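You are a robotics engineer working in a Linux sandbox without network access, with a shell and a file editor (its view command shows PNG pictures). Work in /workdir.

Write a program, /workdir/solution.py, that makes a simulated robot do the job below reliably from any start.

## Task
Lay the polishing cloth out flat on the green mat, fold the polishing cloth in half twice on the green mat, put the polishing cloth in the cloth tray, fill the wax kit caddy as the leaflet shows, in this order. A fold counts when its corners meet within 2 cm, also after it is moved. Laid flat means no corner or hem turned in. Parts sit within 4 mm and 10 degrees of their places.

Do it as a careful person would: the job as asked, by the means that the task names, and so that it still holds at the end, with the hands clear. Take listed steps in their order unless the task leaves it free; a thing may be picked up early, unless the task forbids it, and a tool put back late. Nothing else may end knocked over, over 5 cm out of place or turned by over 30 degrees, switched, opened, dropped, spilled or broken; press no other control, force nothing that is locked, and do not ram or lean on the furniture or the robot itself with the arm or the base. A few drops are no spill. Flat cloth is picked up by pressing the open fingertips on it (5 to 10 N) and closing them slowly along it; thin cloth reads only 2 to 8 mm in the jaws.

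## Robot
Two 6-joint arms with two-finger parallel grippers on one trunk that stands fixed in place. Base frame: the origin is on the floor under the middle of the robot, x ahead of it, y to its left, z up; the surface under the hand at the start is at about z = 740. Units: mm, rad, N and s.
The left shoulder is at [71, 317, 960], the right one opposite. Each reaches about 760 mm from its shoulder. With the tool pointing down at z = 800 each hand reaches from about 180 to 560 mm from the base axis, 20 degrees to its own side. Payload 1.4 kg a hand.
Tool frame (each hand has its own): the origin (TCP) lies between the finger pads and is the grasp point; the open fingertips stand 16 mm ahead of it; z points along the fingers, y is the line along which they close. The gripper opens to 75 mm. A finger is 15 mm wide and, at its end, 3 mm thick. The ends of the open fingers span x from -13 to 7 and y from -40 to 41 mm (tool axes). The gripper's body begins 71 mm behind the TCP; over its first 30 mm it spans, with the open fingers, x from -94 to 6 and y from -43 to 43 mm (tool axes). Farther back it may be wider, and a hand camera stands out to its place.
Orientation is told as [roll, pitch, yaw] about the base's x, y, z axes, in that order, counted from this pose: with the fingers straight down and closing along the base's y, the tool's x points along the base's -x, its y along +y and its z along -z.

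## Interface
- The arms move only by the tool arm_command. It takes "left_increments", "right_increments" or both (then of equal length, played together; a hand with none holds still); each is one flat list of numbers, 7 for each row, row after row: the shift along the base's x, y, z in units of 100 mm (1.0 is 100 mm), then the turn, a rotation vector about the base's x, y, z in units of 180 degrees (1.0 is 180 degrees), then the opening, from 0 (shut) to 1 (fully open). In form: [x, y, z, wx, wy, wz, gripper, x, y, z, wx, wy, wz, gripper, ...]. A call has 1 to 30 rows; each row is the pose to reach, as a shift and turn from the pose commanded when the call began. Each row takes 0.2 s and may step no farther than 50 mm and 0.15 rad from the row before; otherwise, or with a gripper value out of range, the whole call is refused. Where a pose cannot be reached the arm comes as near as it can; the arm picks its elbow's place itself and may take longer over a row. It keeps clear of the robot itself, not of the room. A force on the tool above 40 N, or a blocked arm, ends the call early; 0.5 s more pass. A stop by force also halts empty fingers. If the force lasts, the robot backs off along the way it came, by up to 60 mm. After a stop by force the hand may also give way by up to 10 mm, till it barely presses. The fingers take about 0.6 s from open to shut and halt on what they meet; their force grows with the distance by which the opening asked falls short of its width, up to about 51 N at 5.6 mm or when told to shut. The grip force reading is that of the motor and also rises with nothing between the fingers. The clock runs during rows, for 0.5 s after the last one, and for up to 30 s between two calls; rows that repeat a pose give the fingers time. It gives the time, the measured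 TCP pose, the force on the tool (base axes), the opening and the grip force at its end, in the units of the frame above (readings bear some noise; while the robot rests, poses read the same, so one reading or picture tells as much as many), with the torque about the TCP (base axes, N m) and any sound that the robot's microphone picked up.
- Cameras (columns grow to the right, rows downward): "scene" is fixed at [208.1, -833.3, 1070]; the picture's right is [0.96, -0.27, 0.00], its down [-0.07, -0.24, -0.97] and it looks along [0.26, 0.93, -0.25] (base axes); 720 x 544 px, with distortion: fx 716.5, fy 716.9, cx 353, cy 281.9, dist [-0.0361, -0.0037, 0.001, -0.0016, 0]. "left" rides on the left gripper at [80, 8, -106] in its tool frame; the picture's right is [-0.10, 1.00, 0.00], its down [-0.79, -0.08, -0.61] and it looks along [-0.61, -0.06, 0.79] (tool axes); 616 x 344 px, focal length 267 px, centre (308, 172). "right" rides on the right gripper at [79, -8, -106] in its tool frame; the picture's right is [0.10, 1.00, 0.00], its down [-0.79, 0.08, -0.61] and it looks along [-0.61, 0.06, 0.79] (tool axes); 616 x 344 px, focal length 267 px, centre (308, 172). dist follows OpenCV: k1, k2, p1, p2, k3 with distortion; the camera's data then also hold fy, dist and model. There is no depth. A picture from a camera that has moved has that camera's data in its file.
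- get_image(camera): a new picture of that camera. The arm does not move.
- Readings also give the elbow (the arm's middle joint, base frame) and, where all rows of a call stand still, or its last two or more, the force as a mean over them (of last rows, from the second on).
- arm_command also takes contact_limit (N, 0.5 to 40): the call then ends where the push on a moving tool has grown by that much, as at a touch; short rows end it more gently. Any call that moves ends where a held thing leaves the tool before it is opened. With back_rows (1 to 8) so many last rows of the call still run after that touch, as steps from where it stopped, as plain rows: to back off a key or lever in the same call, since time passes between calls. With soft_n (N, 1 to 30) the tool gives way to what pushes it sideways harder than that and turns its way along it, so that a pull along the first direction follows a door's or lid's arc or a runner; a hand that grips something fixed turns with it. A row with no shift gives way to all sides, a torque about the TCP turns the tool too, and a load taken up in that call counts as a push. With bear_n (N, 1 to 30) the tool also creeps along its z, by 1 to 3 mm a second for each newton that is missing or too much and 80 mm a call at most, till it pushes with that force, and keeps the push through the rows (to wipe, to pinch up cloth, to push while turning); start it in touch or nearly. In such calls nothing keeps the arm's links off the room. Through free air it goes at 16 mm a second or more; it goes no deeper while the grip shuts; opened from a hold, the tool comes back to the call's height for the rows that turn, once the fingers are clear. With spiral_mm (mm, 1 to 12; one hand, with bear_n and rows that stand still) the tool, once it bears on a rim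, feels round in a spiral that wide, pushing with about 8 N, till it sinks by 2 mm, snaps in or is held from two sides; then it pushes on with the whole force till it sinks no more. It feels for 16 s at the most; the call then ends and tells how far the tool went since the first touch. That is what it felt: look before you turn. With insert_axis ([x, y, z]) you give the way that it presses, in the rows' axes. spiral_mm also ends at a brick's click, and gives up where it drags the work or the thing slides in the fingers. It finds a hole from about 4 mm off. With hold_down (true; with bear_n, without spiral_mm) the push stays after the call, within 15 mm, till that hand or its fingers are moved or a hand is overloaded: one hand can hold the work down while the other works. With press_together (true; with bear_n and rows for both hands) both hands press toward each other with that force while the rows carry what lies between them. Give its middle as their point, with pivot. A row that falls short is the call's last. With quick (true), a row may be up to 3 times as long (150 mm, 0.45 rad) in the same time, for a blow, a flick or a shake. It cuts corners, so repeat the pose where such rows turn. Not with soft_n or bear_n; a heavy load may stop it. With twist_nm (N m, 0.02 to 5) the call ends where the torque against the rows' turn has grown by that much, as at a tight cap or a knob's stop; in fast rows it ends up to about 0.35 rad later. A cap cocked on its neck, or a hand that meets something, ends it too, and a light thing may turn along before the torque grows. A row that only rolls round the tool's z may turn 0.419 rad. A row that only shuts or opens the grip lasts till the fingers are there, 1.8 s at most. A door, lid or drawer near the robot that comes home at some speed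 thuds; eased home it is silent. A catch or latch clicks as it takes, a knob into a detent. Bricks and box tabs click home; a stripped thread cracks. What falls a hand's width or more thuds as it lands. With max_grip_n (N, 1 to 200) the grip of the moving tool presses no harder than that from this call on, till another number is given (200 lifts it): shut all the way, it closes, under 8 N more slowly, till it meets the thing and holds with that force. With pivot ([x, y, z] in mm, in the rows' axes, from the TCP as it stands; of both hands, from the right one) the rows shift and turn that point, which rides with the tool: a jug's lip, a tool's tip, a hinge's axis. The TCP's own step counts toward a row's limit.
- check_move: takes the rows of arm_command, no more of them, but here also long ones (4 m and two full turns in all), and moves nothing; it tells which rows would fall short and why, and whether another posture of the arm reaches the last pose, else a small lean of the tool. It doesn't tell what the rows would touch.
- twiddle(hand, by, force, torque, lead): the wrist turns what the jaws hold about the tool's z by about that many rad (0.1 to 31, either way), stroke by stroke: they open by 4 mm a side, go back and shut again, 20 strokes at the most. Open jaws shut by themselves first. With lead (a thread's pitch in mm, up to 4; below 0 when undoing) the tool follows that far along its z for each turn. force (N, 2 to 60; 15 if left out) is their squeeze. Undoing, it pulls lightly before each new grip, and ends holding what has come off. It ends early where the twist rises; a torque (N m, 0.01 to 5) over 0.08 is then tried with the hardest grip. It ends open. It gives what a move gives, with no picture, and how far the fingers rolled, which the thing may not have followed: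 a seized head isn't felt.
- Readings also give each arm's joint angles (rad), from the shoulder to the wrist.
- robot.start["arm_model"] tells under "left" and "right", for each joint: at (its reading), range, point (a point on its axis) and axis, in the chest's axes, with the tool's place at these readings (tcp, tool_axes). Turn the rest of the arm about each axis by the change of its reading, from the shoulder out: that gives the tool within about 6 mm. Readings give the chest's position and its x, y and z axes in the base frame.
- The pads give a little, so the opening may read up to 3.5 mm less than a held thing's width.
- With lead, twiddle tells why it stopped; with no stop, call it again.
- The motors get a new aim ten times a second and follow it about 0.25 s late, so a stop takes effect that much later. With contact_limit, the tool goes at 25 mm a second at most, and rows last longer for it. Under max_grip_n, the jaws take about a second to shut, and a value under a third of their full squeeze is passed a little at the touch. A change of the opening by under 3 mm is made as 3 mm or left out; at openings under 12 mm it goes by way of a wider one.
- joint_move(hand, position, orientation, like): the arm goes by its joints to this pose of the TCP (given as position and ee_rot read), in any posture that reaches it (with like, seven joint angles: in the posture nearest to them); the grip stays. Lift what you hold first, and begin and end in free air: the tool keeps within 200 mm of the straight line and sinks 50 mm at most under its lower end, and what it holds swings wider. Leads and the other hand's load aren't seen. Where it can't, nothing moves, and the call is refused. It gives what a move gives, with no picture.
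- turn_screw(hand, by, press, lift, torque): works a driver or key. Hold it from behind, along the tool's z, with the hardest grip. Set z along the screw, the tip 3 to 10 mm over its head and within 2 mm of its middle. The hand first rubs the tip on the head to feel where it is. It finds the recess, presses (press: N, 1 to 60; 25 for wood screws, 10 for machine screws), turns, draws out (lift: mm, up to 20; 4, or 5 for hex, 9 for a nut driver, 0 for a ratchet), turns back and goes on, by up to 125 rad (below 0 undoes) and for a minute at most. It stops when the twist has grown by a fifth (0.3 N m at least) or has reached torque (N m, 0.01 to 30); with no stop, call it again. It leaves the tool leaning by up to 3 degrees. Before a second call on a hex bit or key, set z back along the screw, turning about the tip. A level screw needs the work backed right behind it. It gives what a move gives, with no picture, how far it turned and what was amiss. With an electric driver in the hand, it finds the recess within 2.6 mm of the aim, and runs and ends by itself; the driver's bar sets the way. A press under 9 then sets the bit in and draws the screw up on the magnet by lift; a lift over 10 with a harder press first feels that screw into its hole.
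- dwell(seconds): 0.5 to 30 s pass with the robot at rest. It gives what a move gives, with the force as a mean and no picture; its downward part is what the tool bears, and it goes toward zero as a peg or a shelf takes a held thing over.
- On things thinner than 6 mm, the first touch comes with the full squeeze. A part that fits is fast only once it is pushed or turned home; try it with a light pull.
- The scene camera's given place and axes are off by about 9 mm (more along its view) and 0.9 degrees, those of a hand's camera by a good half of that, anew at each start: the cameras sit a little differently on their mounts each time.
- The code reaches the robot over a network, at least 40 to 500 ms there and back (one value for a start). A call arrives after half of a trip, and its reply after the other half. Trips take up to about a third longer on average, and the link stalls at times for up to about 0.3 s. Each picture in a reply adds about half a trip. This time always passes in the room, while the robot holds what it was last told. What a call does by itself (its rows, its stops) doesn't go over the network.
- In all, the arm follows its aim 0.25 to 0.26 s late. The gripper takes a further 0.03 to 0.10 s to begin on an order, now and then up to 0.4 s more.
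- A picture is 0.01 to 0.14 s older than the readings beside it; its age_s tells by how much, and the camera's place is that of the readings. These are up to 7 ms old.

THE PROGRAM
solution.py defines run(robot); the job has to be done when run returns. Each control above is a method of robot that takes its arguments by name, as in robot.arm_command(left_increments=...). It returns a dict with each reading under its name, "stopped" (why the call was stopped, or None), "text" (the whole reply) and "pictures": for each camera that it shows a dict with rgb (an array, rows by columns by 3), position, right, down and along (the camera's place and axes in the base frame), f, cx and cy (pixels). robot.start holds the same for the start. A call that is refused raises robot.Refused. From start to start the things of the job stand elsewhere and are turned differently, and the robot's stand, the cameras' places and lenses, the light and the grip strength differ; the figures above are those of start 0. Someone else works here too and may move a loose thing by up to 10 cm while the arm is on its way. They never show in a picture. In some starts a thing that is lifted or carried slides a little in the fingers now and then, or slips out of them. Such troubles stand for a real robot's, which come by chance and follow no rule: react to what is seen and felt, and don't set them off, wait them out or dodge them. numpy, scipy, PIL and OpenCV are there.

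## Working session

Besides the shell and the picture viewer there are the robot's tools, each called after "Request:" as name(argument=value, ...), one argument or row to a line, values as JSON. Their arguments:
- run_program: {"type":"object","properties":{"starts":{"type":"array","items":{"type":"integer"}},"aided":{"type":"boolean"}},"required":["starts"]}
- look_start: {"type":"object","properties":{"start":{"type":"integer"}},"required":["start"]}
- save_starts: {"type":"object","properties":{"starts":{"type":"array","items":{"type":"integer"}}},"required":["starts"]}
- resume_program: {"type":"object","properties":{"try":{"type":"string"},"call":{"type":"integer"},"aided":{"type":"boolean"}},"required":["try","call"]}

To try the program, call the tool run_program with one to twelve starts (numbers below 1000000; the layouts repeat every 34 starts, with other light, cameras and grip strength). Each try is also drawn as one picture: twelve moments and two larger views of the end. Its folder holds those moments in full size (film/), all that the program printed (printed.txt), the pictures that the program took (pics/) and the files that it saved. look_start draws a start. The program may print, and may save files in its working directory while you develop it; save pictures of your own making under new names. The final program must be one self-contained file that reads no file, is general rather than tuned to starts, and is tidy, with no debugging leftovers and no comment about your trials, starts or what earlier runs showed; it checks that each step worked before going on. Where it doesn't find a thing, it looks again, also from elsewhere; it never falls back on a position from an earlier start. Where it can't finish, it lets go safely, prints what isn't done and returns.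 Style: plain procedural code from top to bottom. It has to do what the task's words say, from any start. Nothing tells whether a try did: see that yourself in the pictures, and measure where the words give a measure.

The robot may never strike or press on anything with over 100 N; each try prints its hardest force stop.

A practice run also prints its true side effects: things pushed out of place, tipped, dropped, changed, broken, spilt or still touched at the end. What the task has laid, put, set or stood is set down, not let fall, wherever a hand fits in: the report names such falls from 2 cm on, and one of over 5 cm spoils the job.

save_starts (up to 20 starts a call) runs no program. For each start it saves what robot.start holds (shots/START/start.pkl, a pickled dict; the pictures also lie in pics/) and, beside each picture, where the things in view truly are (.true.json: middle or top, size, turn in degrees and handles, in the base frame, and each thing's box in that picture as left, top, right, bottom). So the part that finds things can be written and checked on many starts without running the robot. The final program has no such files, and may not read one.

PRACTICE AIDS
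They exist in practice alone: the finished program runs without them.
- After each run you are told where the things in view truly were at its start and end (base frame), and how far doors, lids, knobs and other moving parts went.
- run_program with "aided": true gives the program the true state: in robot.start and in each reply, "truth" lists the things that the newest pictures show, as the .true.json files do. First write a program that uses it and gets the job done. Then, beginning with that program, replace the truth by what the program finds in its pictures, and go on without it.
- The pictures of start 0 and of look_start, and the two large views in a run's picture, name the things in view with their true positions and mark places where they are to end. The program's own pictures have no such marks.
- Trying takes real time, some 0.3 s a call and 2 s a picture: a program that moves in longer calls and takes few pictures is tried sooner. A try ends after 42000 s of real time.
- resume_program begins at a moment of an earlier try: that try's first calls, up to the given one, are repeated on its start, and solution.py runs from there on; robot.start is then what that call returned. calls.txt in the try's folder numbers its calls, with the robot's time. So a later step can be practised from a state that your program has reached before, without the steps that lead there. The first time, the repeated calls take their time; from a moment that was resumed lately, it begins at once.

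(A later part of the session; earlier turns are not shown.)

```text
FRICTION_LAG = np.array([0.22, 0.42, 0.55, 0.40, 0.45, 0.40]) * DEG
GEAR_PLAY = np.array([0.15, 0.04, 0.02, 0.02, 0.07, 0.05]) * DEG
EXTRA_TILTS = np.arange(-60, 96, 2.5) * DEG
FULL_OPENING = 75.0
TIP_AHEAD = 16.0
# A finger from its tip on: z in the tool frame, x of its curved back, its thickness.
FINGER_PROFILE = np.array([[16, -6.5, 3], [5, -15, 4.6], [-5, -22.3, 6.5], [-12, -26, 8.2], [-26, -36, 14],
                           [-40, -49, 20], [-52, -66, 23], [-63, -94, 24]])

# Errors of one arm: joint offsets, sag per N m, play under gravity, shift and lean of its
# foot, shift and turn of its camera. Both arms, the mat and the caddy share one estimate.
OFFSET, SAG, PLAY = slice(0, 6), slice(6, 12), slice(12, 18)
SHIFT, LEAN, CAMERA_SHIFT, CAMERA_TURN = slice(18, 21), slice(21, 24), slice(24, 27), slice(27, 30)
ERROR_MEAN = np.r_[np.zeros(6), np.array([0, .03, .1, .2, 0, 0, 0, 0, 0, .1, .1, .35]) * DEG, np.zeros(12)]
ERROR_SPREAD = np.r_[np.array([.7, 1, 1.5, 2, 2, 2.5, 0, .1, .15, .4, .3, 0, 0, .05, .08, .2, .15, .3]) * DEG,
                     7, 3, 3, .3 * DEG, .6 * DEG, 0, 3.5, 3.5, 3.5, np.full(3, .45 * DEG)]
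SLOTS = {"left": slice(0, 30), "right": slice(30, 60), "mat": slice(60, 63), "caddy": slice(63, 66)}

# The things of the job.
TABLE_Z, MAT_Z = 740.0, 743.0
MAT_HALF = np.array([180.0, 210.0])
SHORT, LONG, DIAGONAL = 300.0, 360.0, 469.0
PINCH_PUSH, BRUSH_PUSH, RIDGE_OPENING, WIDE_RIDGE = 8.0, 6.0, 48.0, 56.0
TIP_INSET, FLAP, EDGE = 30.0, 14.0, 11.0

state = {}


class GiveUp(Exception):
    """The job cannot be carried on."""


def log(*words):  #DEV
    with np.printoptions(precision=1, suppress=True, linewidth=200), open("log.txt", "a") as f:  #DEV
        print("%6.1f %5d" % (state["reading"]["time_s"], time.time() - state["t0"]), *words, file=f)  #DEV


# ---------------------------------------------------------------- geometry

def turn(axis, angle):
    """Rotation matrices about the x (0), y (1) or z (2) axis."""
    angle = np.asarray(angle, float)
    matrix = np.zeros(angle.shape + (3, 3))
    i, j = (axis + 1) % 3, (axis + 2) % 3
    matrix[..., axis, axis] = 1
    matrix[..., i, i] = matrix[..., j, j] = np.cos(angle)
    matrix[..., j, i] = np.sin(angle)
    matrix[..., i, j] = -np.sin(angle)
    return matrix


def spun(vector):
    return Rotation.from_rotvec(vector).as_matrix()


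def turn_between(first, second):
    return Rotation.from_matrix(second @ first.T).as_rotvec()


def apply(matrix, vector):
    return np.einsum("...ij,...j->...i", matrix, vector)


def length(vector):
    return np.linalg.norm(vector, axis=-1)


def unit(vector):
    vector = np.asarray(vector, float)
    return vector / (length(vector)[..., None] + 1e-9)


def bearing(vector):
    return np.arctan2(vector[..., 1], vector[..., 0])


def heading(angle):
    return np.stack([np.cos(angle), np.sin(angle)], -1)


def wrapped(angle):
    return (angle + np.pi) % (2 * np.pi) - np.pi


def across(vector):
    return np.stack([-vector[..., 1], vector[..., 0]], -1)


def at_height(xy, z):
    xy = np.asarray(xy, float)[..., :2]
    return np.concatenate([xy, np.broadcast_to(np.asarray(z, float)[..., None], xy.shape[:-1] + (1,))], -1)


def combinations(*choices):
    """One flat array for each argument, together holding every combination."""
    return [grid.ravel() for grid in np.meshgrid(*choices, indexing="ij")]


def tool_turn(yaw, tilt=0.0, side=0.0, spin=0.0):
    """Tool axes: fingers down and facing yaw, then tilted forward, to the side, and spun."""
    return turn(2, yaw) @ turn(1, -np.asarray(tilt)) @ turn(0, side) @ turn(2, spin) @ TOOL_DOWN


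# ---------------------------------------------------------------- arm model

def chain(hand, q):
    """Joint places, joint axes, TCP and tool axes of a flawless arm."""
    frame = turn(2, q[..., 0])
    place = SHOULDER[hand] + np.zeros(q.shape[:-1] + (3,))
    places, axes = [place], [frame[..., 2]]
    steps = (((20, 0, 0), 1, 0), ((0, 0, UPPER_ARM), 1, np.pi / 2), ((245, 0, 60), 1, np.pi / 2),
             ((0, 0, -74), 0, 0), ((0, 0, 0), 2, 0))
    for joint, (link, axis, zero) in enumerate(steps, 1):
        place = place + frame @ np.array(link, float)
        frame = frame @ turn(axis, q[..., joint] - zero)
        places.append(place)
        axes.append(frame[..., axis])
    frame = frame @ TOOL_DOWN
    return np.stack(places, -2), np.stack(axes, -2), place + frame @ WRIST_TO_TCP, frame


def solve_chain(hand, position, axes):
    """Joint angles of a flawless arm; not a number where the pose is too far."""
    wrist = position - axes @ WRIST_TO_TCP - SHOULDER[hand]
    swing = bearing(wrist)
    rest = turn(2, -swing) @ axes @ TOOL_DOWN
    pitch = np.arctan2(rest[..., 0, 2], rest[..., 2, 2])
    out = length(wrist[..., :2]) - 20 + 74 * np.sin(pitch)
    up = wrist[..., 2] + 74 * np.cos(pitch)
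    span = np.hypot(out, up)
    with np.errstate(invalid="ignore"):
        shoulder = np.arctan2(out, up) - np.arccos((UPPER_ARM ** 2 + span ** 2 - FOREARM ** 2) / (2 * UPPER_ARM * span))
        elbow = np.arccos((span ** 2 - UPPER_ARM ** 2 - FOREARM ** 2) / (2 * UPPER_ARM * FOREARM)) + FOREARM_BEND
    return np.stack([swing, shoulder, elbow, pitch - shoulder - elbow + np.pi,
                     -np.arcsin(np.clip(rest[..., 1, 2], -1, 1)), np.arctan2(rest[..., 1, 0], rest[..., 1, 1])], -1)


def gravity_torque(hand, q):
    places, axes, _, tool = chain(hand, q)
    centres = (places + np.concatenate([places[..., 1:, :], places[..., 5:, :]], -2)) / 2
    centres[..., 5, :] += tool @ np.array([5.0, 0.0, 70.0])
    weight = 9.81e-3 * LINK_MASS[:, None]
    moment = np.flip(np.cumsum(np.flip(weight * centres, -2), -2), -2) - np.cumsum(weight[::-1], 0)[::-1] * places
    return np.sum(np.cross(UP, moment) * axes, -1)


def yielding(hand, q, force, point=(0.0, 0.0, TIP_AHEAD)):
    """How far the motors' aims lie beyond q when a point that rides with the tool pushes with this force."""
    places, axes, position, tool = chain(hand, q)
    return 1e-3 * apply(np.cross(axes, (position + tool @ point)[..., None, :] - places), force) / STIFFNESS


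def errors_of(name):
    return state["estimate"][SLOTS[name]]


def joint_error(hand, q):
    errors, torque = errors_of(hand), gravity_torque(hand, q)
    return errors[OFFSET] + errors[SAG] * torque + errors[PLAY] * np.tanh(torque / 0.05)


def true_pose(hand, q, sense=0.0):
    """Where the tool is when the motors read q; sense is the way that each joint last went."""
    errors = errors_of(hand)
    _, _, position, axes = chain(hand, q + joint_error(hand, q) - GEAR_PLAY * sense)
    lean = spun(errors[LEAN])
    return SHOULDER[hand] + errors[SHIFT] + (position - SHOULDER[hand]) @ lean.T, lean @ axes


def motor_angles(hand, position, axes):
    errors = errors_of(hand)
    lean = spun(errors[LEAN])
    q = solve_chain(hand, SHOULDER[hand] + (position - SHOULDER[hand] - errors[SHIFT]) @ lean, lean.T @ axes)
    return q - joint_error(hand, q - errors[OFFSET])


def slack(q):
    """How far the joints are from their ends and the arm from being stretched; below 0 is out of reach."""
    ends = np.minimum(q - JOINT_LOW, JOINT_HIGH - q).min(-1) - 0.035
    return np.nan_to_num(np.minimum(ends, (q[..., 2] - FOREARM_BEND - 0.3) / 2), nan=-1.0)


def camera_pose(hand, position, axes):
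    errors, (place, turned) = errors_of(hand), state["mount"][hand]
    return position + axes @ (place + errors[CAMERA_SHIFT]), axes @ spun(errors[CAMERA_TURN]) @ turned


def read_angles(hand):
    angles, sign = state["reading"][hand + "_joint angles"], 1 if hand == "left" else -1
    return np.array([-sign * angles[0], angles[1], angles[3], angles[4], sign * (angles[5] - np.pi / 2), sign * angles[6]])


def read_sense(hand):
    return np.tanh((state["aim"][hand] - read_angles(hand)) / 0.004)


def tool_pose(hand):
    return true_pose(hand, read_angles(hand), read_sense(hand))


def jaw_width(hand):
    return state["reading"][hand + "_grip_width"]


def wake(robot):
    """Take over the start readings; nothing is known yet of the room."""
    state.clear()
    state.update(robot=robot, reading=robot.start, aim={}, goal={}, sense={}, push={}, grip={}, mount={}, lens={},
                 load={}, holding={}, parts={}, hints={}, fixtures={}, seated=[], wood={hand: np.array([0.19, 0.35, 5.0]) for hand in HANDS})
    state["t0"], state["pictures"] = time.time(), []  #DEV
    state["estimate"] = np.r_[ERROR_MEAN, ERROR_MEAN, np.zeros(6)]
    state["doubt"] = np.diag(np.r_[ERROR_SPREAD, ERROR_SPREAD, np.zeros(6)] ** 2)
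    for hand in HANDS:
        q, picture = read_angles(hand), robot.start["pictures"][hand]
        _, _, position, axes = chain(hand, q)
        state["aim"][hand], state["goal"][hand], state["sense"][hand], state["push"][hand] = q, q, np.zeros(6), np.zeros(3)
        state["grip"][hand] = jaw_width(hand)
        state["mount"][hand] = (axes.T @ (picture["position"] - position), axes.T @ given_axes(picture))
        state["lens"][hand] = (picture["f"], np.array([picture["cx"], picture["cy"]]), picture["rgb"].shape[1::-1])


def given_axes(picture):
    return Rotation.from_matrix(np.array([picture["right"], picture["down"], picture["along"]]).T).as_matrix()


# ---------------------------------------------------------------- clearance

def hand_points(opening):
    """Points on the fingers, the gripper's body and the camera's stick, in the tool frame."""
    points = []
    for z, back, thick in FINGER_PROFILE:
        for x, side in itertools.product(np.linspace(6, back, 2 + int(6 - back) // 22), (-1, 1)):
            points += [(x, side * opening / 2, z), (x, side * (opening / 2 + thick * (1 - (6 - x) / 170)), z)]
    points += itertools.product((-94, -69, -44, -19, 6), (-47, -24, 0, 24, 47), (-71, -98))
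    points += [(x, 0, -112) for x in (20, 40, 60)]
    points += itertools.product((70, 100), (-19, 0, 19), (-96, -126))
    return np.array(points, float)


def arm_balls(hand, q):
    """Centres and radii of balls that cover the wrist and the two long links."""
    places, _, position, axes = chain(hand, q + errors_of(hand)[OFFSET])
    shoulder, elbow, knuckle, wrist = (places[..., k, :] for k in (1, 2, 3, 4))
    centres = [wrist + axes[..., 2] * 40, wrist, (wrist + knuckle) / 2, knuckle]
    centres += [elbow + (knuckle - elbow) * k / 4 for k in range(4)] + [(shoulder + elbow) / 2]
    return np.stack(centres, -2) + errors_of(hand)[SHIFT], np.array([36, 52, 52, 42, 45, 40, 40, 40, 45.0])


def box_distance(points, box):
    centre, axes, half = box
    beyond = np.abs((points - centre) @ axes) - half
    return length(np.maximum(beyond, 0)) + np.minimum(beyond.max(-1), 0)


def post_distance(out, up):
    """Distance from a cylinder for points that lie so far beyond its side and beyond its end."""
    return np.hypot(np.maximum(out, 0), np.maximum(up, 0)) + np.minimum(np.maximum(out, up), 0)


def part_distance(points, name, foot, axis):
    height = (points - foot) @ axis
    out = length(points - foot - height[..., None] * axis)
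    return np.min([post_distance(out - radius, np.maximum(height - high, -height)) for radius, _, high, _ in KIT[name]["bands"]], 0)


def trunk_distance(points):
    """Distance from points, as the robot reads them, to the zone round its trunk that it will not enter."""
    chest = box_distance(points, (np.array([-20.0, 0, 875]), np.eye(3), np.array([150.0, 400, 45])))
    waist = box_distance(points, (np.array([0.0, 0, 760]), np.eye(3), np.array([155.0, 405, 95]))) - 13
    shoulders = post_distance(np.hypot(points[..., 0] - 60, np.abs(points[..., 1]) - 300) - 62, points[..., 2] - 995)
    return np.min([chest, waist, shoulders, length(points[..., :2] - (-40, 0)) - 60], 0)


def room_distance(points, ignore=()):
    """Distance from points to the nearest thing that stands on the table."""
    nearest = np.full(points.shape[:-1], 999.0)
    for name, box in state["fixtures"].items():
        if name not in ignore:
            nearest = np.minimum(nearest, box_distance(points, box))
    for name, part in state["parts"].items():
        if name not in ignore:
            wary = 4 * (name == BRUSH and name in state["seated"])
            nearest = np.minimum(nearest, part_distance(points, name, part["foot"], part["axis"]) - wary)
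    return nearest


def clearance(hand, q, opening, ignore=(), other=None):
    """Least gap between an arm at q and the room, the trunk or the other arm; the fingertips may touch the table."""
    model = hand_points(opening)
    points, read = (position[..., None, :] + model @ np.swapaxes(axes, -1, -2) for position, axes in (true_pose(hand, q), chain(hand, q)[2:]))
    centres, radii = (part[..., :8, :] if part.ndim > 1 else part[:8] for part in arm_balls(hand, q))
    gap = np.min([room_distance(points, ignore).min(-1), trunk_distance(read).min(-1), points[..., model[:, 2] < -30, 2].min(-1) - TABLE_Z,
                  (np.minimum(room_distance(centres, ignore), trunk_distance(centres)) - radii).min(-1)], 0)
    if "arm" not in ignore:
        other = state["goal"][OTHER[hand]] if other is None else other
        gap = np.minimum(gap, arms_gap(hand, q, other))
    return np.nan_to_num(gap, nan=-99.0)


def padded_balls(hand, q):
    """Centres and radii of balls that cover an arm and its hand, with the margin that the robot keeps by itself."""
    pairs = np.array([[0, 12, -2, 22], [-15, 18, -30, 30], [-48, 20, -56, 34], [-10, 20, -58, 32], [-72, 22, -85, 38], [-22, 22, -85, 38]], float)
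    hand_balls = np.vstack([pairs, pairs * (1, -1, 1, 1), [[45, 0, -112, 23], [86, 0, -112, 36]]])
< truncated lines 346-399 >
...np.outer(prolonged(np.atleast_1d(push), count), np.r_[drags.get(hand, (0, 0)), -1]))
        tracks[hand] = aims, prolonged(grip, count)
        fine = row_effort(hand, between(aims, np.arange(4 * count + 1) / 4), 46.0, 0.138).reshape(count, 4)
        pieces = np.maximum(pieces, np.ceil(4 * fine.max(1)).astype(int))
    marks = np.concatenate([row + np.arange(1, number + 1) / number for row, number in enumerate(pieces)])
    for begin in range(0, len(marks), 30):
        increments = {}
        for hand, (aims, grip) in tracks.items():
            chunk = marks[begin:begin + 30]
            increments[hand + "_increments"] = to_increments(hand, between(aims, chunk), grip[np.ceil(chunk - 1e-9).astype(int) - 1])
        try:
            reading = state["reading"] = state["robot"].arm_command(**increments, **options)
        except state["robot"].Refused:
            reading = dict(state["reading"], stopped="refused")
        state.setdefault("calls", []).append(({hand: state["aim"][hand].copy() for hand in HANDS}, {k: v for k, v in reading.items() if k not in ("pictures", "text")}, options))  #DEV
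        for hand in tracks:  #DEV
            log(" ", hand, len(increments[hand + "_increments"]) // 7, "rows to", goal_pose(hand)[0], "off", tool_pose(hand)[0] - goal_pose(hand)[0], "F", reading[hand + "_force"], "w", jaw_width(hand), reading["stopped"] or "", [(k, v) for k, v in reading.items() if not k.startswith(("left_", "right_", "chest", "time", "text", "pictures", "stopped", "truth", "left joints", "right joints", "stops so far"))] or "")  #DEV
        if reading["stopped"] or any("out of reach" in key for key in reading):
            log("  TEXT", reading["stopped"], [line for line in reading["text"].splitlines() if not line.startswith(("left_", "right_", "chest", "time", "left joints", "right joints"))])  #DEV
            state["stopped"] = str(reading["stopped"])
            for hand in HANDS:
                if "now the measured one" in state["stopped"]:
                    take_over(hand, read_angles(hand))
                elif hand in tracks:
                    command_afresh(hand)
            return False
    return True


def take_over(hand, q):
    state["goal"][hand] = state["aim"][hand] = q
    state["sense"][hand], state["push"][hand] = np.zeros(6), np.zeros(3)


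def command_afresh(hand):
    """After a call that ended early, command the pose at which the arm stands, or one a little higher."""
    reading, q = state["reading"], read_angles(hand)
    _, _, position, axes = chain(hand, q)
    for rise in (0.0, 10.0, 25.0):
        try:
            state["reading"] = state["robot"].joint_move(hand=hand, position=(position + rise * UP).tolist(),
                                                         orientation=reading[hand + "_ee_rot"], like=reading[hand + "_joint angles"])
        except state["robot"].Refused as e:
            log("  TEXT afresh", e)  #DEV
            continue
        q = solve_chain(hand, position + rise * UP, axes)
        break
    take_over(hand, read_angles(hand) if np.isnan(q).any() else q)


def between(rows, marks):
    return np.stack([np.interp(marks, np.arange(len(rows)), column) for column in rows.T], -1)


def prolonged(rows, count):
    return rows[np.minimum(np.arange(count), len(rows) - 1)]


def row_effort(hand, rows, step, swing):
    """The steps from row to row, as shares of the longest allowed shift or turn."""
    _, _, positions, axes = chain(hand, rows)
    turns = Rotation.from_matrix(axes[1:] @ np.swapaxes(axes[:-1], 1, 2)).magnitude()
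    return np.maximum(length(np.diff(positions, axis=0)) / step, turns / swing)


def motor_aims(hand, rows, pushes):
    """The aims for the motors, from the present one on: each joint is led by as much as friction, push and load hold it back."""
    aims, (weight, centre) = [state["aim"][hand]], state["load"].get(hand, (0.0, UP))
    for q, push in zip(rows, pushes):
        changed = np.any(q != state["goal"][hand]) or np.any(push != state["push"][hand])
        state["sense"][hand] = np.clip(state["sense"][hand] + (q - state["goal"][hand]) / 0.003, -1, 1)
        state["goal"][hand], state["push"][hand] = q, push
        lead = FRICTION_LAG * state["sense"][hand] + yielding(hand, q, push) + yielding(hand, q, weight * UP, centre)
        aims.append(q + lead if changed else aims[-1])
    return np.array(aims)


def to_increments(hand, aims, grips):
    _, _, origin, origin_axes = chain(hand, state["aim"][hand])
    _, _, positions, axes = chain(hand, aims)
    state["aim"][hand], state["grip"][hand] = aims[-1], grips[-1]
    rows = np.c_[(positions - origin) / 100, turn_between(origin_axes, axes) / np.pi, np.clip(np.divide(grips, FULL_OPENING), 0, 1)]
    return rows.ravel().tolist()


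def slide(hand, position, axes=None, step=25.0, grip=None, **options):
    """Move the tool on a straight line."""
    axes = goal_pose(hand)[1] if axes is None else axes
    rows = line_rows(hand, state["goal"][hand], np.asarray(position, float), axes, step)
    return play({hand: rows}, None if grip is None else {hand: grip}, **options)


def settle(hands, within=1.5, tries=2):
    """Push the joints that friction has left short of their goal."""
    for _ in range(tries):
        increments = {}
        for hand in hands:
            if length(tool_pose(hand)[0] - goal_pose(hand)[0]) > within:
                q, aim = read_angles(hand), state["aim"][hand]
                missing = state["goal"][hand] + GEAR_PLAY * read_sense(hand) - q
                way = np.sign(missing)
                pushed = q + missing + way * np.maximum(FRICTION_LAG * 0.8, way * (aim - q))
                pushed = np.where(np.abs(missing) > 0.1 * DEG, pushed, aim)
                pushed = state["goal"][hand] + np.clip(pushed - state["goal"][hand], -2 * DEG, 2 * DEG)
                increments[hand + "_increments"] = to_increments(hand, pushed[None], [state["grip"][hand]])
        if not increments:
            return
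        state["reading"] = state["robot"].arm_command(**increments)
        log("  settle", [tool_pose(hand)[0] - goal_pose(hand)[0] for hand in hands])  #DEV


def raised(hand, q, rise, retreat):
    """The posture that holds the tool higher and nearer, tilted outward as far as the wrist needs; or None."""
    position, axes = true_pose(hand, q)
    outward = np.array([np.cos(q[0]), np.sin(q[0]), 0.0])
    tilt, back = combinations(np.arange(0, 70, 6) * DEG, np.array([0.0, 25, 50, -25]))
    options = motor_angles(hand, position + rise * UP - (back[:, None] + retreat) * outward, spun(tilt[:, None] * np.cross(outward, UP)) @ axes)
    cost = np.where(slack(options) > 0.01, tilt + np.abs(back) / 60, np.inf)
    return options[np.argmin(cost)] if np.isfinite(cost.min()) else None


def route(hand, end, opening, ignore=(), step=42.0, load=None):
    """Rows to a posture that keep clear of the room: direct if possible, else over the top."""
    start = state["goal"][hand]

    def gaps(rows):
        gap = clearance(hand, rows, opening, ignore)
        position, axes = true_pose(hand, rows)
        gap = np.minimum(gap, position[:, 2] - MAT_Z)
        if load is not None:
            points = position[:, None] + load @ np.swapaxes(axes, 1, 2)
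            gap = np.minimum(gap, np.minimum(room_distance(points, ignore), points[..., 2] - TABLE_Z).min(-1))
        return gap

    first, last = gaps(np.array([start, end]))
    best, best_score = None, -np.inf
    for away, toward in sorted(itertools.product(((0, 0), (50, 0), (110, 0), (30, 65), (180, 0)), repeat=2), key=np.sum):
        stops = [start, raised(hand, start, *away) if any(away) else start, raised(hand, end, *toward) if any(toward) else end, end]
        if any(stop is None for stop in stops):
            continue
        legs = [(a, b) for a, b in zip(stops, stops[1:]) if a is not b]
        fine = np.vstack([joint_rows(hand, a, b, 14.0) for a, b in legs])
        way = np.cumsum(length(np.diff(true_pose(hand, np.vstack([start, fine]))[0], axis=0)))
        wanted = np.minimum(25, np.minimum(first - 2 + 0.2 * way, last - 2 + 0.2 * (way[-1] - way)))
        gap = gaps(fine)
        score = (gap - wanted).min()
        if score > best_score and gap.min() > min(first, last, 6) - 5:
            best, best_score = legs, score
        if score >= 0:
            break
    if best_score < -15:
        return None
    return np.vstack([joint_rows(hand, a, b, step) for a, b in best])


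def leaning(hand, position, axes):
    """Tilt, side tilt and spin of the tool, counted from the way that the arm reaches; the spin within the wrist's range."""
    rest = turn(2, -bearing(position - SHOULDER[hand])) @ axes @ TOOL_DOWN
    return np.stack([-np.arctan2(rest[..., 0, 2], rest[..., 2, 2]), -np.arcsin(rest[..., 1, 2]),
                     np.clip(np.arctan2(rest[..., 1, 0], rest[..., 1, 1]), -1.85, 1.85)], -1)


def tilted_postures(hand, positions, leanings, ignore=()):
    """For each position the postures with that leaning and any further tilt, and what each of them costs."""
    tilt, side, spin = leanings.T[..., None]
    options = motor_angles(hand, positions[:, None], tool_turn(bearing(positions - SHOULDER[hand])[:, None], tilt + EXTRA_TILTS, side, spin))
    usable = (slack(options) > 0) & (np.abs(tilt + EXTRA_TILTS) < 40 * DEG + (positions[:, 2:] - MAT_Z - 20) / 200)
    gap = np.zeros(usable.shape)
    gap[usable] = clearance(hand, options[usable], 10.0, ("arm", *ignore))
    return options, np.where(gap > 0, EXTRA_TILTS ** 2 + (np.maximum(20 - gap, 0) / 10) ** 2, np.inf)


def carry_rows(hand, positions, axes, ignore=()):
    """Rows that take the TCP through the positions and end with these axes, tilted outward as far as the arm needs.

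    A position that cannot be held is drawn toward the middle of the arm's range.
    """
    leanings = np.linspace(leaning(hand, *goal_pose(hand)), leaning(hand, positions[-1], axes), len(positions) + 1)[1:]
    options, cost = tilted_postures(hand, positions, leanings, ignore)
    for _ in range(20):
        beyond = ~np.isfinite(cost.min(1))
        if not beyond.any():
            break
        log("BEYOND", hand, positions[beyond].round().tolist())  #DEV
        easy = SHOULDER[hand] + at_height(380 * unit((positions - SHOULDER[hand])[:, :2]), -60)
        positions = positions + 8 * beyond[:, None] * unit(easy - positions)
        options[beyond], cost[beyond] = tilted_postures(hand, positions[beyond], leanings[beyond], ignore)
    else:
        raise GiveUp("the %s hand cannot carry the cloth that way" % hand)
    cost[-1] *= 20
    jump = 16 * (EXTRA_TILTS[:, None] - EXTRA_TILTS) ** 2
    total, came_from = 16 * EXTRA_TILTS ** 2 + cost[0], []
    for row_cost in cost[1:]:
        came_from.append(np.argmin(total + jump, 1))
        total = np.min(total + jump, 1) + row_cost
    chosen = [int(np.argmin(total))]
    for links in came_from[::-1]:
        chosen.append(links[chosen[-1]])
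    return options[np.arange(len(positions)), chosen[::-1]]


def parted(paths, ignore):
    """Both arms' rows with the tools leant so that the arms keep a gap; the TCPs go the same way."""
    poses = {hand: true_pose(hand, rows) for hand, rows in paths.items()}
    blend = np.maximum(1 - np.abs(np.linspace(0, 5, len(paths["left"]) + 1)[1:, None] - np.arange(1, 6)), 0)
    best, random = np.zeros((2, 5, 3)), np.random.default_rng(0)
    for spread in np.geomspace(0.25, 0.04, 30):
        trials = best + spread * random.normal(size=(24, 2, 5, 3)) * (random.random((24, 2, 5, 1)) < 0.35)
        trials[0] = best
        rows, cost = {}, 0.0
        for hand, lean in zip(HANDS, np.moveaxis(blend @ trials, 1, 0)):
            rows[hand] = motor_angles(hand, poses[hand][0], spun(lean.reshape(-1, 3)).reshape(lean.shape + (3,)) @ poses[hand][1])
            cost = cost + length(lean) ** 2 + 1000 * np.maximum(-slack(rows[hand]), 0)
            cost = cost + (np.maximum(12 - clearance(hand, rows[hand], 10.0, ("arm", *ignore)), 0) / 7) ** 2
        cost = cost + (np.maximum(18 - arms_gap("left", rows["left"], rows["right"]), 0) / 7) ** 2
        chosen = np.argmin(np.nan_to_num(cost.sum(1), nan=np.inf))
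        best = trials[chosen]
    return {hand: rows[hand][chosen] for hand in HANDS}


def carry(ways, step, axes=None, ignore=()):
    """Take one hand or both along their points, in step with each other, and on again if a slip ends the call."""
    ways = {hand: np.vstack([goal_pose(hand)[0], way]) for hand, way in ways.items()}
    legs = np.max([length(np.diff(way, axis=0)) for way in ways.values()], 0)
    along = np.r_[0, np.cumsum(legs + 1e-6)]
    marks = np.linspace(0, along[-1], int(np.ceil(along[-1] / step)) + 1)[1:]
    courses = {hand: (np.stack([np.interp(marks, along, column) for column in way.T], -1), axes[hand] if axes else goal_pose(hand)[1])
               for hand, way in ways.items()}
    paths = {hand: carry_rows(hand, *course, ignore) for hand, course in courses.items()}
    if len(paths) == 2 and arms_gap("left", paths["left"], paths["right"]).min() < 12:
        paths = parted(paths, ignore)
    if len(paths) == 2:  #DEV
        log("GAP", int(arms_gap("left", paths["left"], paths["right"]).min()))  #DEV
    for _ in range(3):
        if play(paths):
            return True
        if "left the tool" not in state["stopped"]:
            break
        reached = np.argmin(sum(length(rows - state["goal"][hand]) for hand, rows in paths.items()))
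        paths = {hand: rows[reached:] for hand, rows in paths.items()}
    return False


def within_reach(points, axes, way, most=240):
    """The least shift along a way after which each hand can hold its point, with a little to spare; or None."""
    for shift in sorted(np.arange(-most, most + 1, 10.0), key=abs):
        for hand, point in points.items():
            positions = point + np.outer([shift - 6, shift + 6], at_height(way, 0))
            if not np.isfinite(tilted_postures(hand, positions, leaning(hand, positions, axes[hand]))[1].min(1)).all():
                break
        else:
            return shift
    return None


def travel(hand, end, grip=None, ignore=(), step=42.0, load=None):
    """Go to a posture through free air. Tells whether the arm got there."""
    opening = state["grip"][hand] if grip is None else grip
    for _ in range(2):
        rows = route(hand, end, max(opening, jaw_width(hand)), ignore, step, load)
        if rows is not None and play({hand: rows}, {hand: opening}):
            return True
        if OTHER[hand] not in state["holding"]:
            park(OTHER[hand])
    return False


def park(hand):
    """Fold an arm away, high up on its own side."""
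    sign = 1 if hand == "left" else -1
    q = np.array([sign * 0.75, -0.15, 1.65, 1.35, 0.0, 0.0])
    if np.abs(state["goal"][hand] - q).max() > 0.05:
        rows = route(hand, q, jaw_width(hand))
        if rows is not None:
            play({hand: rows})
```

```bash
cd /workdir && sed -n 88,150p src/p2_motion.py; cat src/p4_cloth_sight.py
```

```text
    squares = np.sum(mine ** 2, -1)[..., :, None] + np.sum(theirs ** 2, -1)[..., None, :] - 2 * mine @ np.swapaxes(theirs, -1, -2)
    return (np.sqrt(np.abs(squares)) - my_radii[:, None] - their_radii).min((-1, -2))


# ---------------------------------------------------------------- motion

def goal_pose(hand):
    return true_pose(hand, state["goal"][hand])


def straight(first, second, count):
    """Poses on the line from one pose to another, without the first."""
    share = np.arange(1, count + 1)[:, None] / count
    return first[0] + share * (second[0] - first[0]), spun(share * turn_between(first[1], second[1])) @ first[1]


def line_rows(hand, start, position, axes, step):
    """Rows on a straight line, as far as the arm reaches."""
    first = true_pose(hand, start)
    count = max(length(position - first[0]) / step, length(turn_between(first[1], axes)) / min(0.12, step / 120))
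    rows = motor_angles(hand, *straight(first, (position, axes), int(np.ceil(count + 1e-6))))
    reached = np.cumprod(~np.isnan(rows).any(1)) > 0
    return rows[reached] if reached.any() else start[None]


def joint_rows(hand, start, end, step):
    shares = np.linspace(0, 1, 41)
    effort = np.r_[0, np.cumsum(row_effort(hand, start + shares[:, None] * (end - start), step, 0.12) + 1e-9)]
    shares = np.interp(np.linspace(0, effort[-1], int(np.ceil(effort[-1])) + 1)[1:], effort, shares)
    return start + shares[:, None] * (end - start)


def play(paths, grips=None, rest=0, push=0.0, drags=None, **options):
    """Run rows of motor angles, for one hand or both. Tells whether all were carried out.

    The fingertips press down with push, and sideways with their hand's drag times as much.
    """
    grips, drags = grips or {}, drags or {}
    count = rest + max([len(rows) for rows in paths.values()] + [np.size(grip) for grip in grips.values()])
    tracks, pieces = {}, np.ones(count, int)
    for hand in set(paths) | set(grips):
        rows, grip = np.reshape(paths.get(hand, state["goal"][hand]), (-1, 6)), np.atleast_1d(grips.get(hand, state["grip"][hand]))
        if np.isnan(rows).any():
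            raise GiveUp("a pose is out of reach")
        aims = motor_aims(hand, prolonged(rows, count), np.outer(prolonged(np.atleast_1d(push), count), np.r_[drags.get(hand, (0, 0)), -1]))
        tracks[hand] = aims, prolonged(grip, count)
        fine = row_effort(hand, between(aims, np.arange(4 * count + 1) / 4), 46.0, 0.138).reshape(count, 4)
        pieces = np.maximum(pieces, np.ceil(4 * fine.max(1)).astype(int))
    marks = np.concatenate([row + np.arange(1, number + 1) / number for row, number in enumerate(pieces)])
    for begin in range(0, len(marks), 30):
        increments = {}
        for hand, (aims, grip) in tracks.items():
            chunk = marks[begin:begin + 30]
            increments[hand + "_increments"] = to_increments(hand, between(aims, chunk), grip[np.ceil(chunk - 1e-9).astype(int) - 1])
        try:
            reading = state["reading"] = state["robot"].arm_command(**increments, **options)
        except state["robot"].Refused:
            reading = dict(state["reading"], stopped="refused")
        state.setdefault("calls", []).append(({hand: state["aim"][hand].copy() for hand in HANDS}, {k: v for k, v in reading.items() if k not in ("pictures", "text")}, options))  #DEV
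        for hand in tracks:  #DEV
            log(" ", hand, len(increments[hand + "_increments"]) // 7, "rows to", goal_pose(hand)[0], "off", tool_pose(hand)[0] - goal_pose(hand)[0], "F", reading[hand + "_force"], "w", jaw_width(hand), reading["stopped"] or "", [(k, v) for k, v in reading.items() if not k.startswith(("left_", "right_", "chest", "time", "text", "pictures", "stopped", "truth", "left joints", "right joints", "stops so far"))] or "")  #DEV
        if reading["stopped"] or any("out of reach" in key for key in reading):
            log("  TEXT", reading["stopped"], [line for line in reading["text"].splitlines() if not line.startswith(("left_", "right_", "chest", "time", "left joints", "right joints"))])  #DEV
# ---------------------------------------------------------------- seeing the cloth

def cloth_outline(views, spot, radius):
    """The outline of the cloth that lies round a spot, on the mat's plane, at steps of 2 mm, anticlockwise; or None."""
    cell, middle = 1.5, errors_of("mat")[:2]
    grid = table_grid(middle - (300, 480), middle + (300, 380), cell)
    points = at_height(grid, MAT_Z + 2)
    on_mat = np.all(np.abs(to_local("mat", grid)) < MAT_HALF - 4, -1)
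    cloth, bare = np.zeros(on_mat.shape, bool), np.zeros(on_mat.shape, bool)
    for view in views:
        colours = sample(view["soft"], np.clip(project(view, points), -9, 9999))
        red, green, blue = np.moveaxis(colours, -1, 0)
        orange = cloth_mask(colours) | (on_mat & (red > green * 1.27) & (red > 70))
        seen = sees(view, points)
        cloth |= seen & orange
        bare |= seen & ~orange & np.where(on_mat, mat_mask(colours), (green > blue * 1.15) | (blue > red * 1.3))
    mask = cv2.morphologyEx((cloth & ~bare).astype(np.uint8), cv2.MORPH_CLOSE, np.ones((3, 3)))
    mask = cv2.morphologyEx(mask, cv2.MORPH_OPEN, np.ones((3, 3)))
    pieces = cv2.connectedComponents(mask)[1]
    sizes = np.bincount(pieces[length(grid - spot) < radius], minlength=2)[1:] * cell ** 2
    if sizes.max() < 700:
        return None
    outline = cv2.findContours((pieces == 1 + np.argmax(sizes)).astype(np.uint8), cv2.RETR_EXTERNAL, cv2.CHAIN_APPROX_NONE)[0][0]
    outline = grid[0, 0] + cell * outline[::-1, 0]
    outline = gaussian_filter1d(outline, 1.0, axis=0, mode="wrap")
    closed = np.vstack([outline, outline[:1]])
    along = np.r_[0, np.cumsum(length(np.diff(closed, axis=0)))]
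    return np.stack([np.interp(np.arange(0, along[-1], 2.0), along, column) for column in closed.T], -1)


def area_of(outline):
    return cv2.contourArea(outline.astype(np.float32))


def tips_of(outline):
    """The outline's peaks: place, sides, outward direction, angle, and how far the sides are from straight."""
    reach = 16
    before, after = np.roll(outline, reach, 0) - outline, np.roll(outline, -reach, 0) - outline
    angle = (bearing(before) - bearing(after)) % (2 * np.pi)
    tips = []
    for index in np.nonzero((angle < 140 * DEG) & (angle == minimum_filter1d(angle, 21, mode="wrap")))[0]:
        crooked = max(np.abs((outline[(index + way * np.arange(2, reach)) % len(outline)] - outline[index]) @ across(unit(side))).max()
                      for way, side in ((-1, before[index]), (1, after[index])))
        sides = unit([before[index], after[index]])
        tips.append({"xy": outline[index], "sides": sides, "out": -unit(sides.sum(0)), "angle": angle[index], "crooked": crooked})
    return tips


def near_hand():
    return "left" if errors_of("mat")[1] > 20 else "right"


def outward_of(outline):
    return -across(unit(np.roll(outline, -3, 0) - np.roll(outline, 3, 0)))


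def unseen_of(views, points):
    """Those points of the mat that no picture shows clearly."""
    shown = [np.all([sees(view, at_height(points + shift, MAT_Z)) for shift in ((4, 4), (4, -4), (-4, 4), (-4, -4))], 0) for view in views]
    return points[~np.any(shown, 0)]


def survey(hand, spot, radius, height):
    """Look down on the mat round a spot, and again where the cloth's border was hidden.

    Gives the outline, those of its tips that lie there in clear view, and the pictures.
    """
    points = spot + table_grid((-240, -240), (241, 241), 30).reshape(-1, 2)
    points = points[(length(points - spot) < radius) & np.all(np.abs(to_local("mat", points)) < MAT_HALF + 35, 1)]
    views, wanted, hidden = [], points, np.zeros((0, 2))
    for _ in range(4):
        views.append(look_from(hand, at_height(wanted, MAT_Z), at_height(wanted.mean(0) - (30, 0), MAT_Z + height), FULL_OPENING))
        register_on_mat(views[-1])
        outline = cloth_outline(views, spot, radius)
        if outline is None:
            wanted = unseen_of(views, points)
        else:
            hidden = unseen_of(views, outline + 5 * outward_of(outline))
            wanted = hidden[length(hidden - spot) < radius][::4]
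            wanted = (wanted[:, None] + [(0, 0), (35, 0), (-35, 0), (0, 35), (0, -35)]).reshape(-1, 2)
        if not len(wanted):
            break
    tips = [] if outline is None else [tip for tip in tips_of(outline)
                                       if length(tip["xy"] - spot) < radius and length(hidden - tip["xy"]).min(initial=99) > 25]
    state.setdefault("surveys", []).append([view["number"] for view in views])  #DEV
    cloth_truth("survey", (hand, OTHER[hand], "scene"))  #DEV
    log("SURVEY", len(state["surveys"]) - 1, hand, len(views), to_local("mat", spot), [(*to_local("mat", tip["xy"]).round().astype(int).tolist(), int(tip["angle"] / DEG), round(float(tip["crooked"]), 1)) for tip in tips])  #DEV
    return outline, tips, views


def survey_cloth():
    """The cloth's outline and tips, with both hands clear of it."""
    park(OTHER[near_hand()])
    outline, tips, _ = survey(near_hand(), errors_of("mat")[:2], 400, 390)
    if outline is None:
        raise GiveUp("the cloth was not found")
    return outline, tips


def depths_in(outline, points):
    """How far inside the outline the points lie."""
    return np.array([cv2.pointPolygonTest(outline.astype(np.float32), tuple(point), True) for point in points])


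def hem_trace(views, outline, tip, guide):
    """How clearly the hem that leaves a corner toward guide runs on across cloth that lies under it."""
    index = np.argmin(length(outline - tip["xy"]))
    chords = unit(outline[(index + np.array([-40, 40])) % len(outline)] - outline[(index + np.array([-4, 4])) % len(outline)])
    side = across(chords[np.argmin(tip["sides"] @ guide)])
    along, aside = np.arange(20, 190, 3.0)[:, None, None], np.arange(-12, 12.1, 0.7)[:, None]
    nearest, best = cKDTree(outline), 0.0
    for way in heading(bearing(side * np.sign(side @ guide)) + np.arange(-12, 13) * DEG):
        points = at_height(tip["xy"] + along * way + aside * across(way), MAT_Z + 3)
        inside = nearest.query(points[..., :2])[0] > 5
        for view in views:
            colours = sample(view["soft"], np.clip(project(view, points), -9, 9999))
            usable = inside & sees(view, points) & (colours[..., 0] > 1.3 * colours[..., 1])
            usable = usable[:, 4:] & usable[:, :-4]
            shade = np.log(colours.sum(-1))
            step = (shade[:, 4:] - shade[:, :-4]) * usable
            step -= gaussian_filter1d(step, 5, axis=1) / (gaussian_filter1d(1.0 * usable, 5, axis=1) + 1e-6)
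            best = max(best, (np.abs((np.clip(step, -0.06, 0.06) * usable).sum(0)) / np.sqrt(np.maximum(usable.sum(0), 20))).max())
    return best


def point_inside(outline, target, depth):
    """The point nearest to a target that lies that deep inside the outline."""
    points = np.vstack([outline - depth * outward_of(outline), target])
    return points[np.argmin(length(points - target) + 20 * np.maximum(depth - 1 - depths_in(outline, points), 0))]


def fit_rectangle(outline):
    """Corners of the least rectangle round the outline, anticlockwise and beginning with a long side."""
    corners = cv2.boxPoints(cv2.minAreaRect(outline.astype(np.float32))).astype(float)
    if (corners[2] - corners[1]) @ across(corners[1] - corners[0]) < 0:
        corners = corners[::-1]
    return np.roll(corners, int(length(corners[1] - corners[0]) < length(corners[2] - corners[1])), 0)
```

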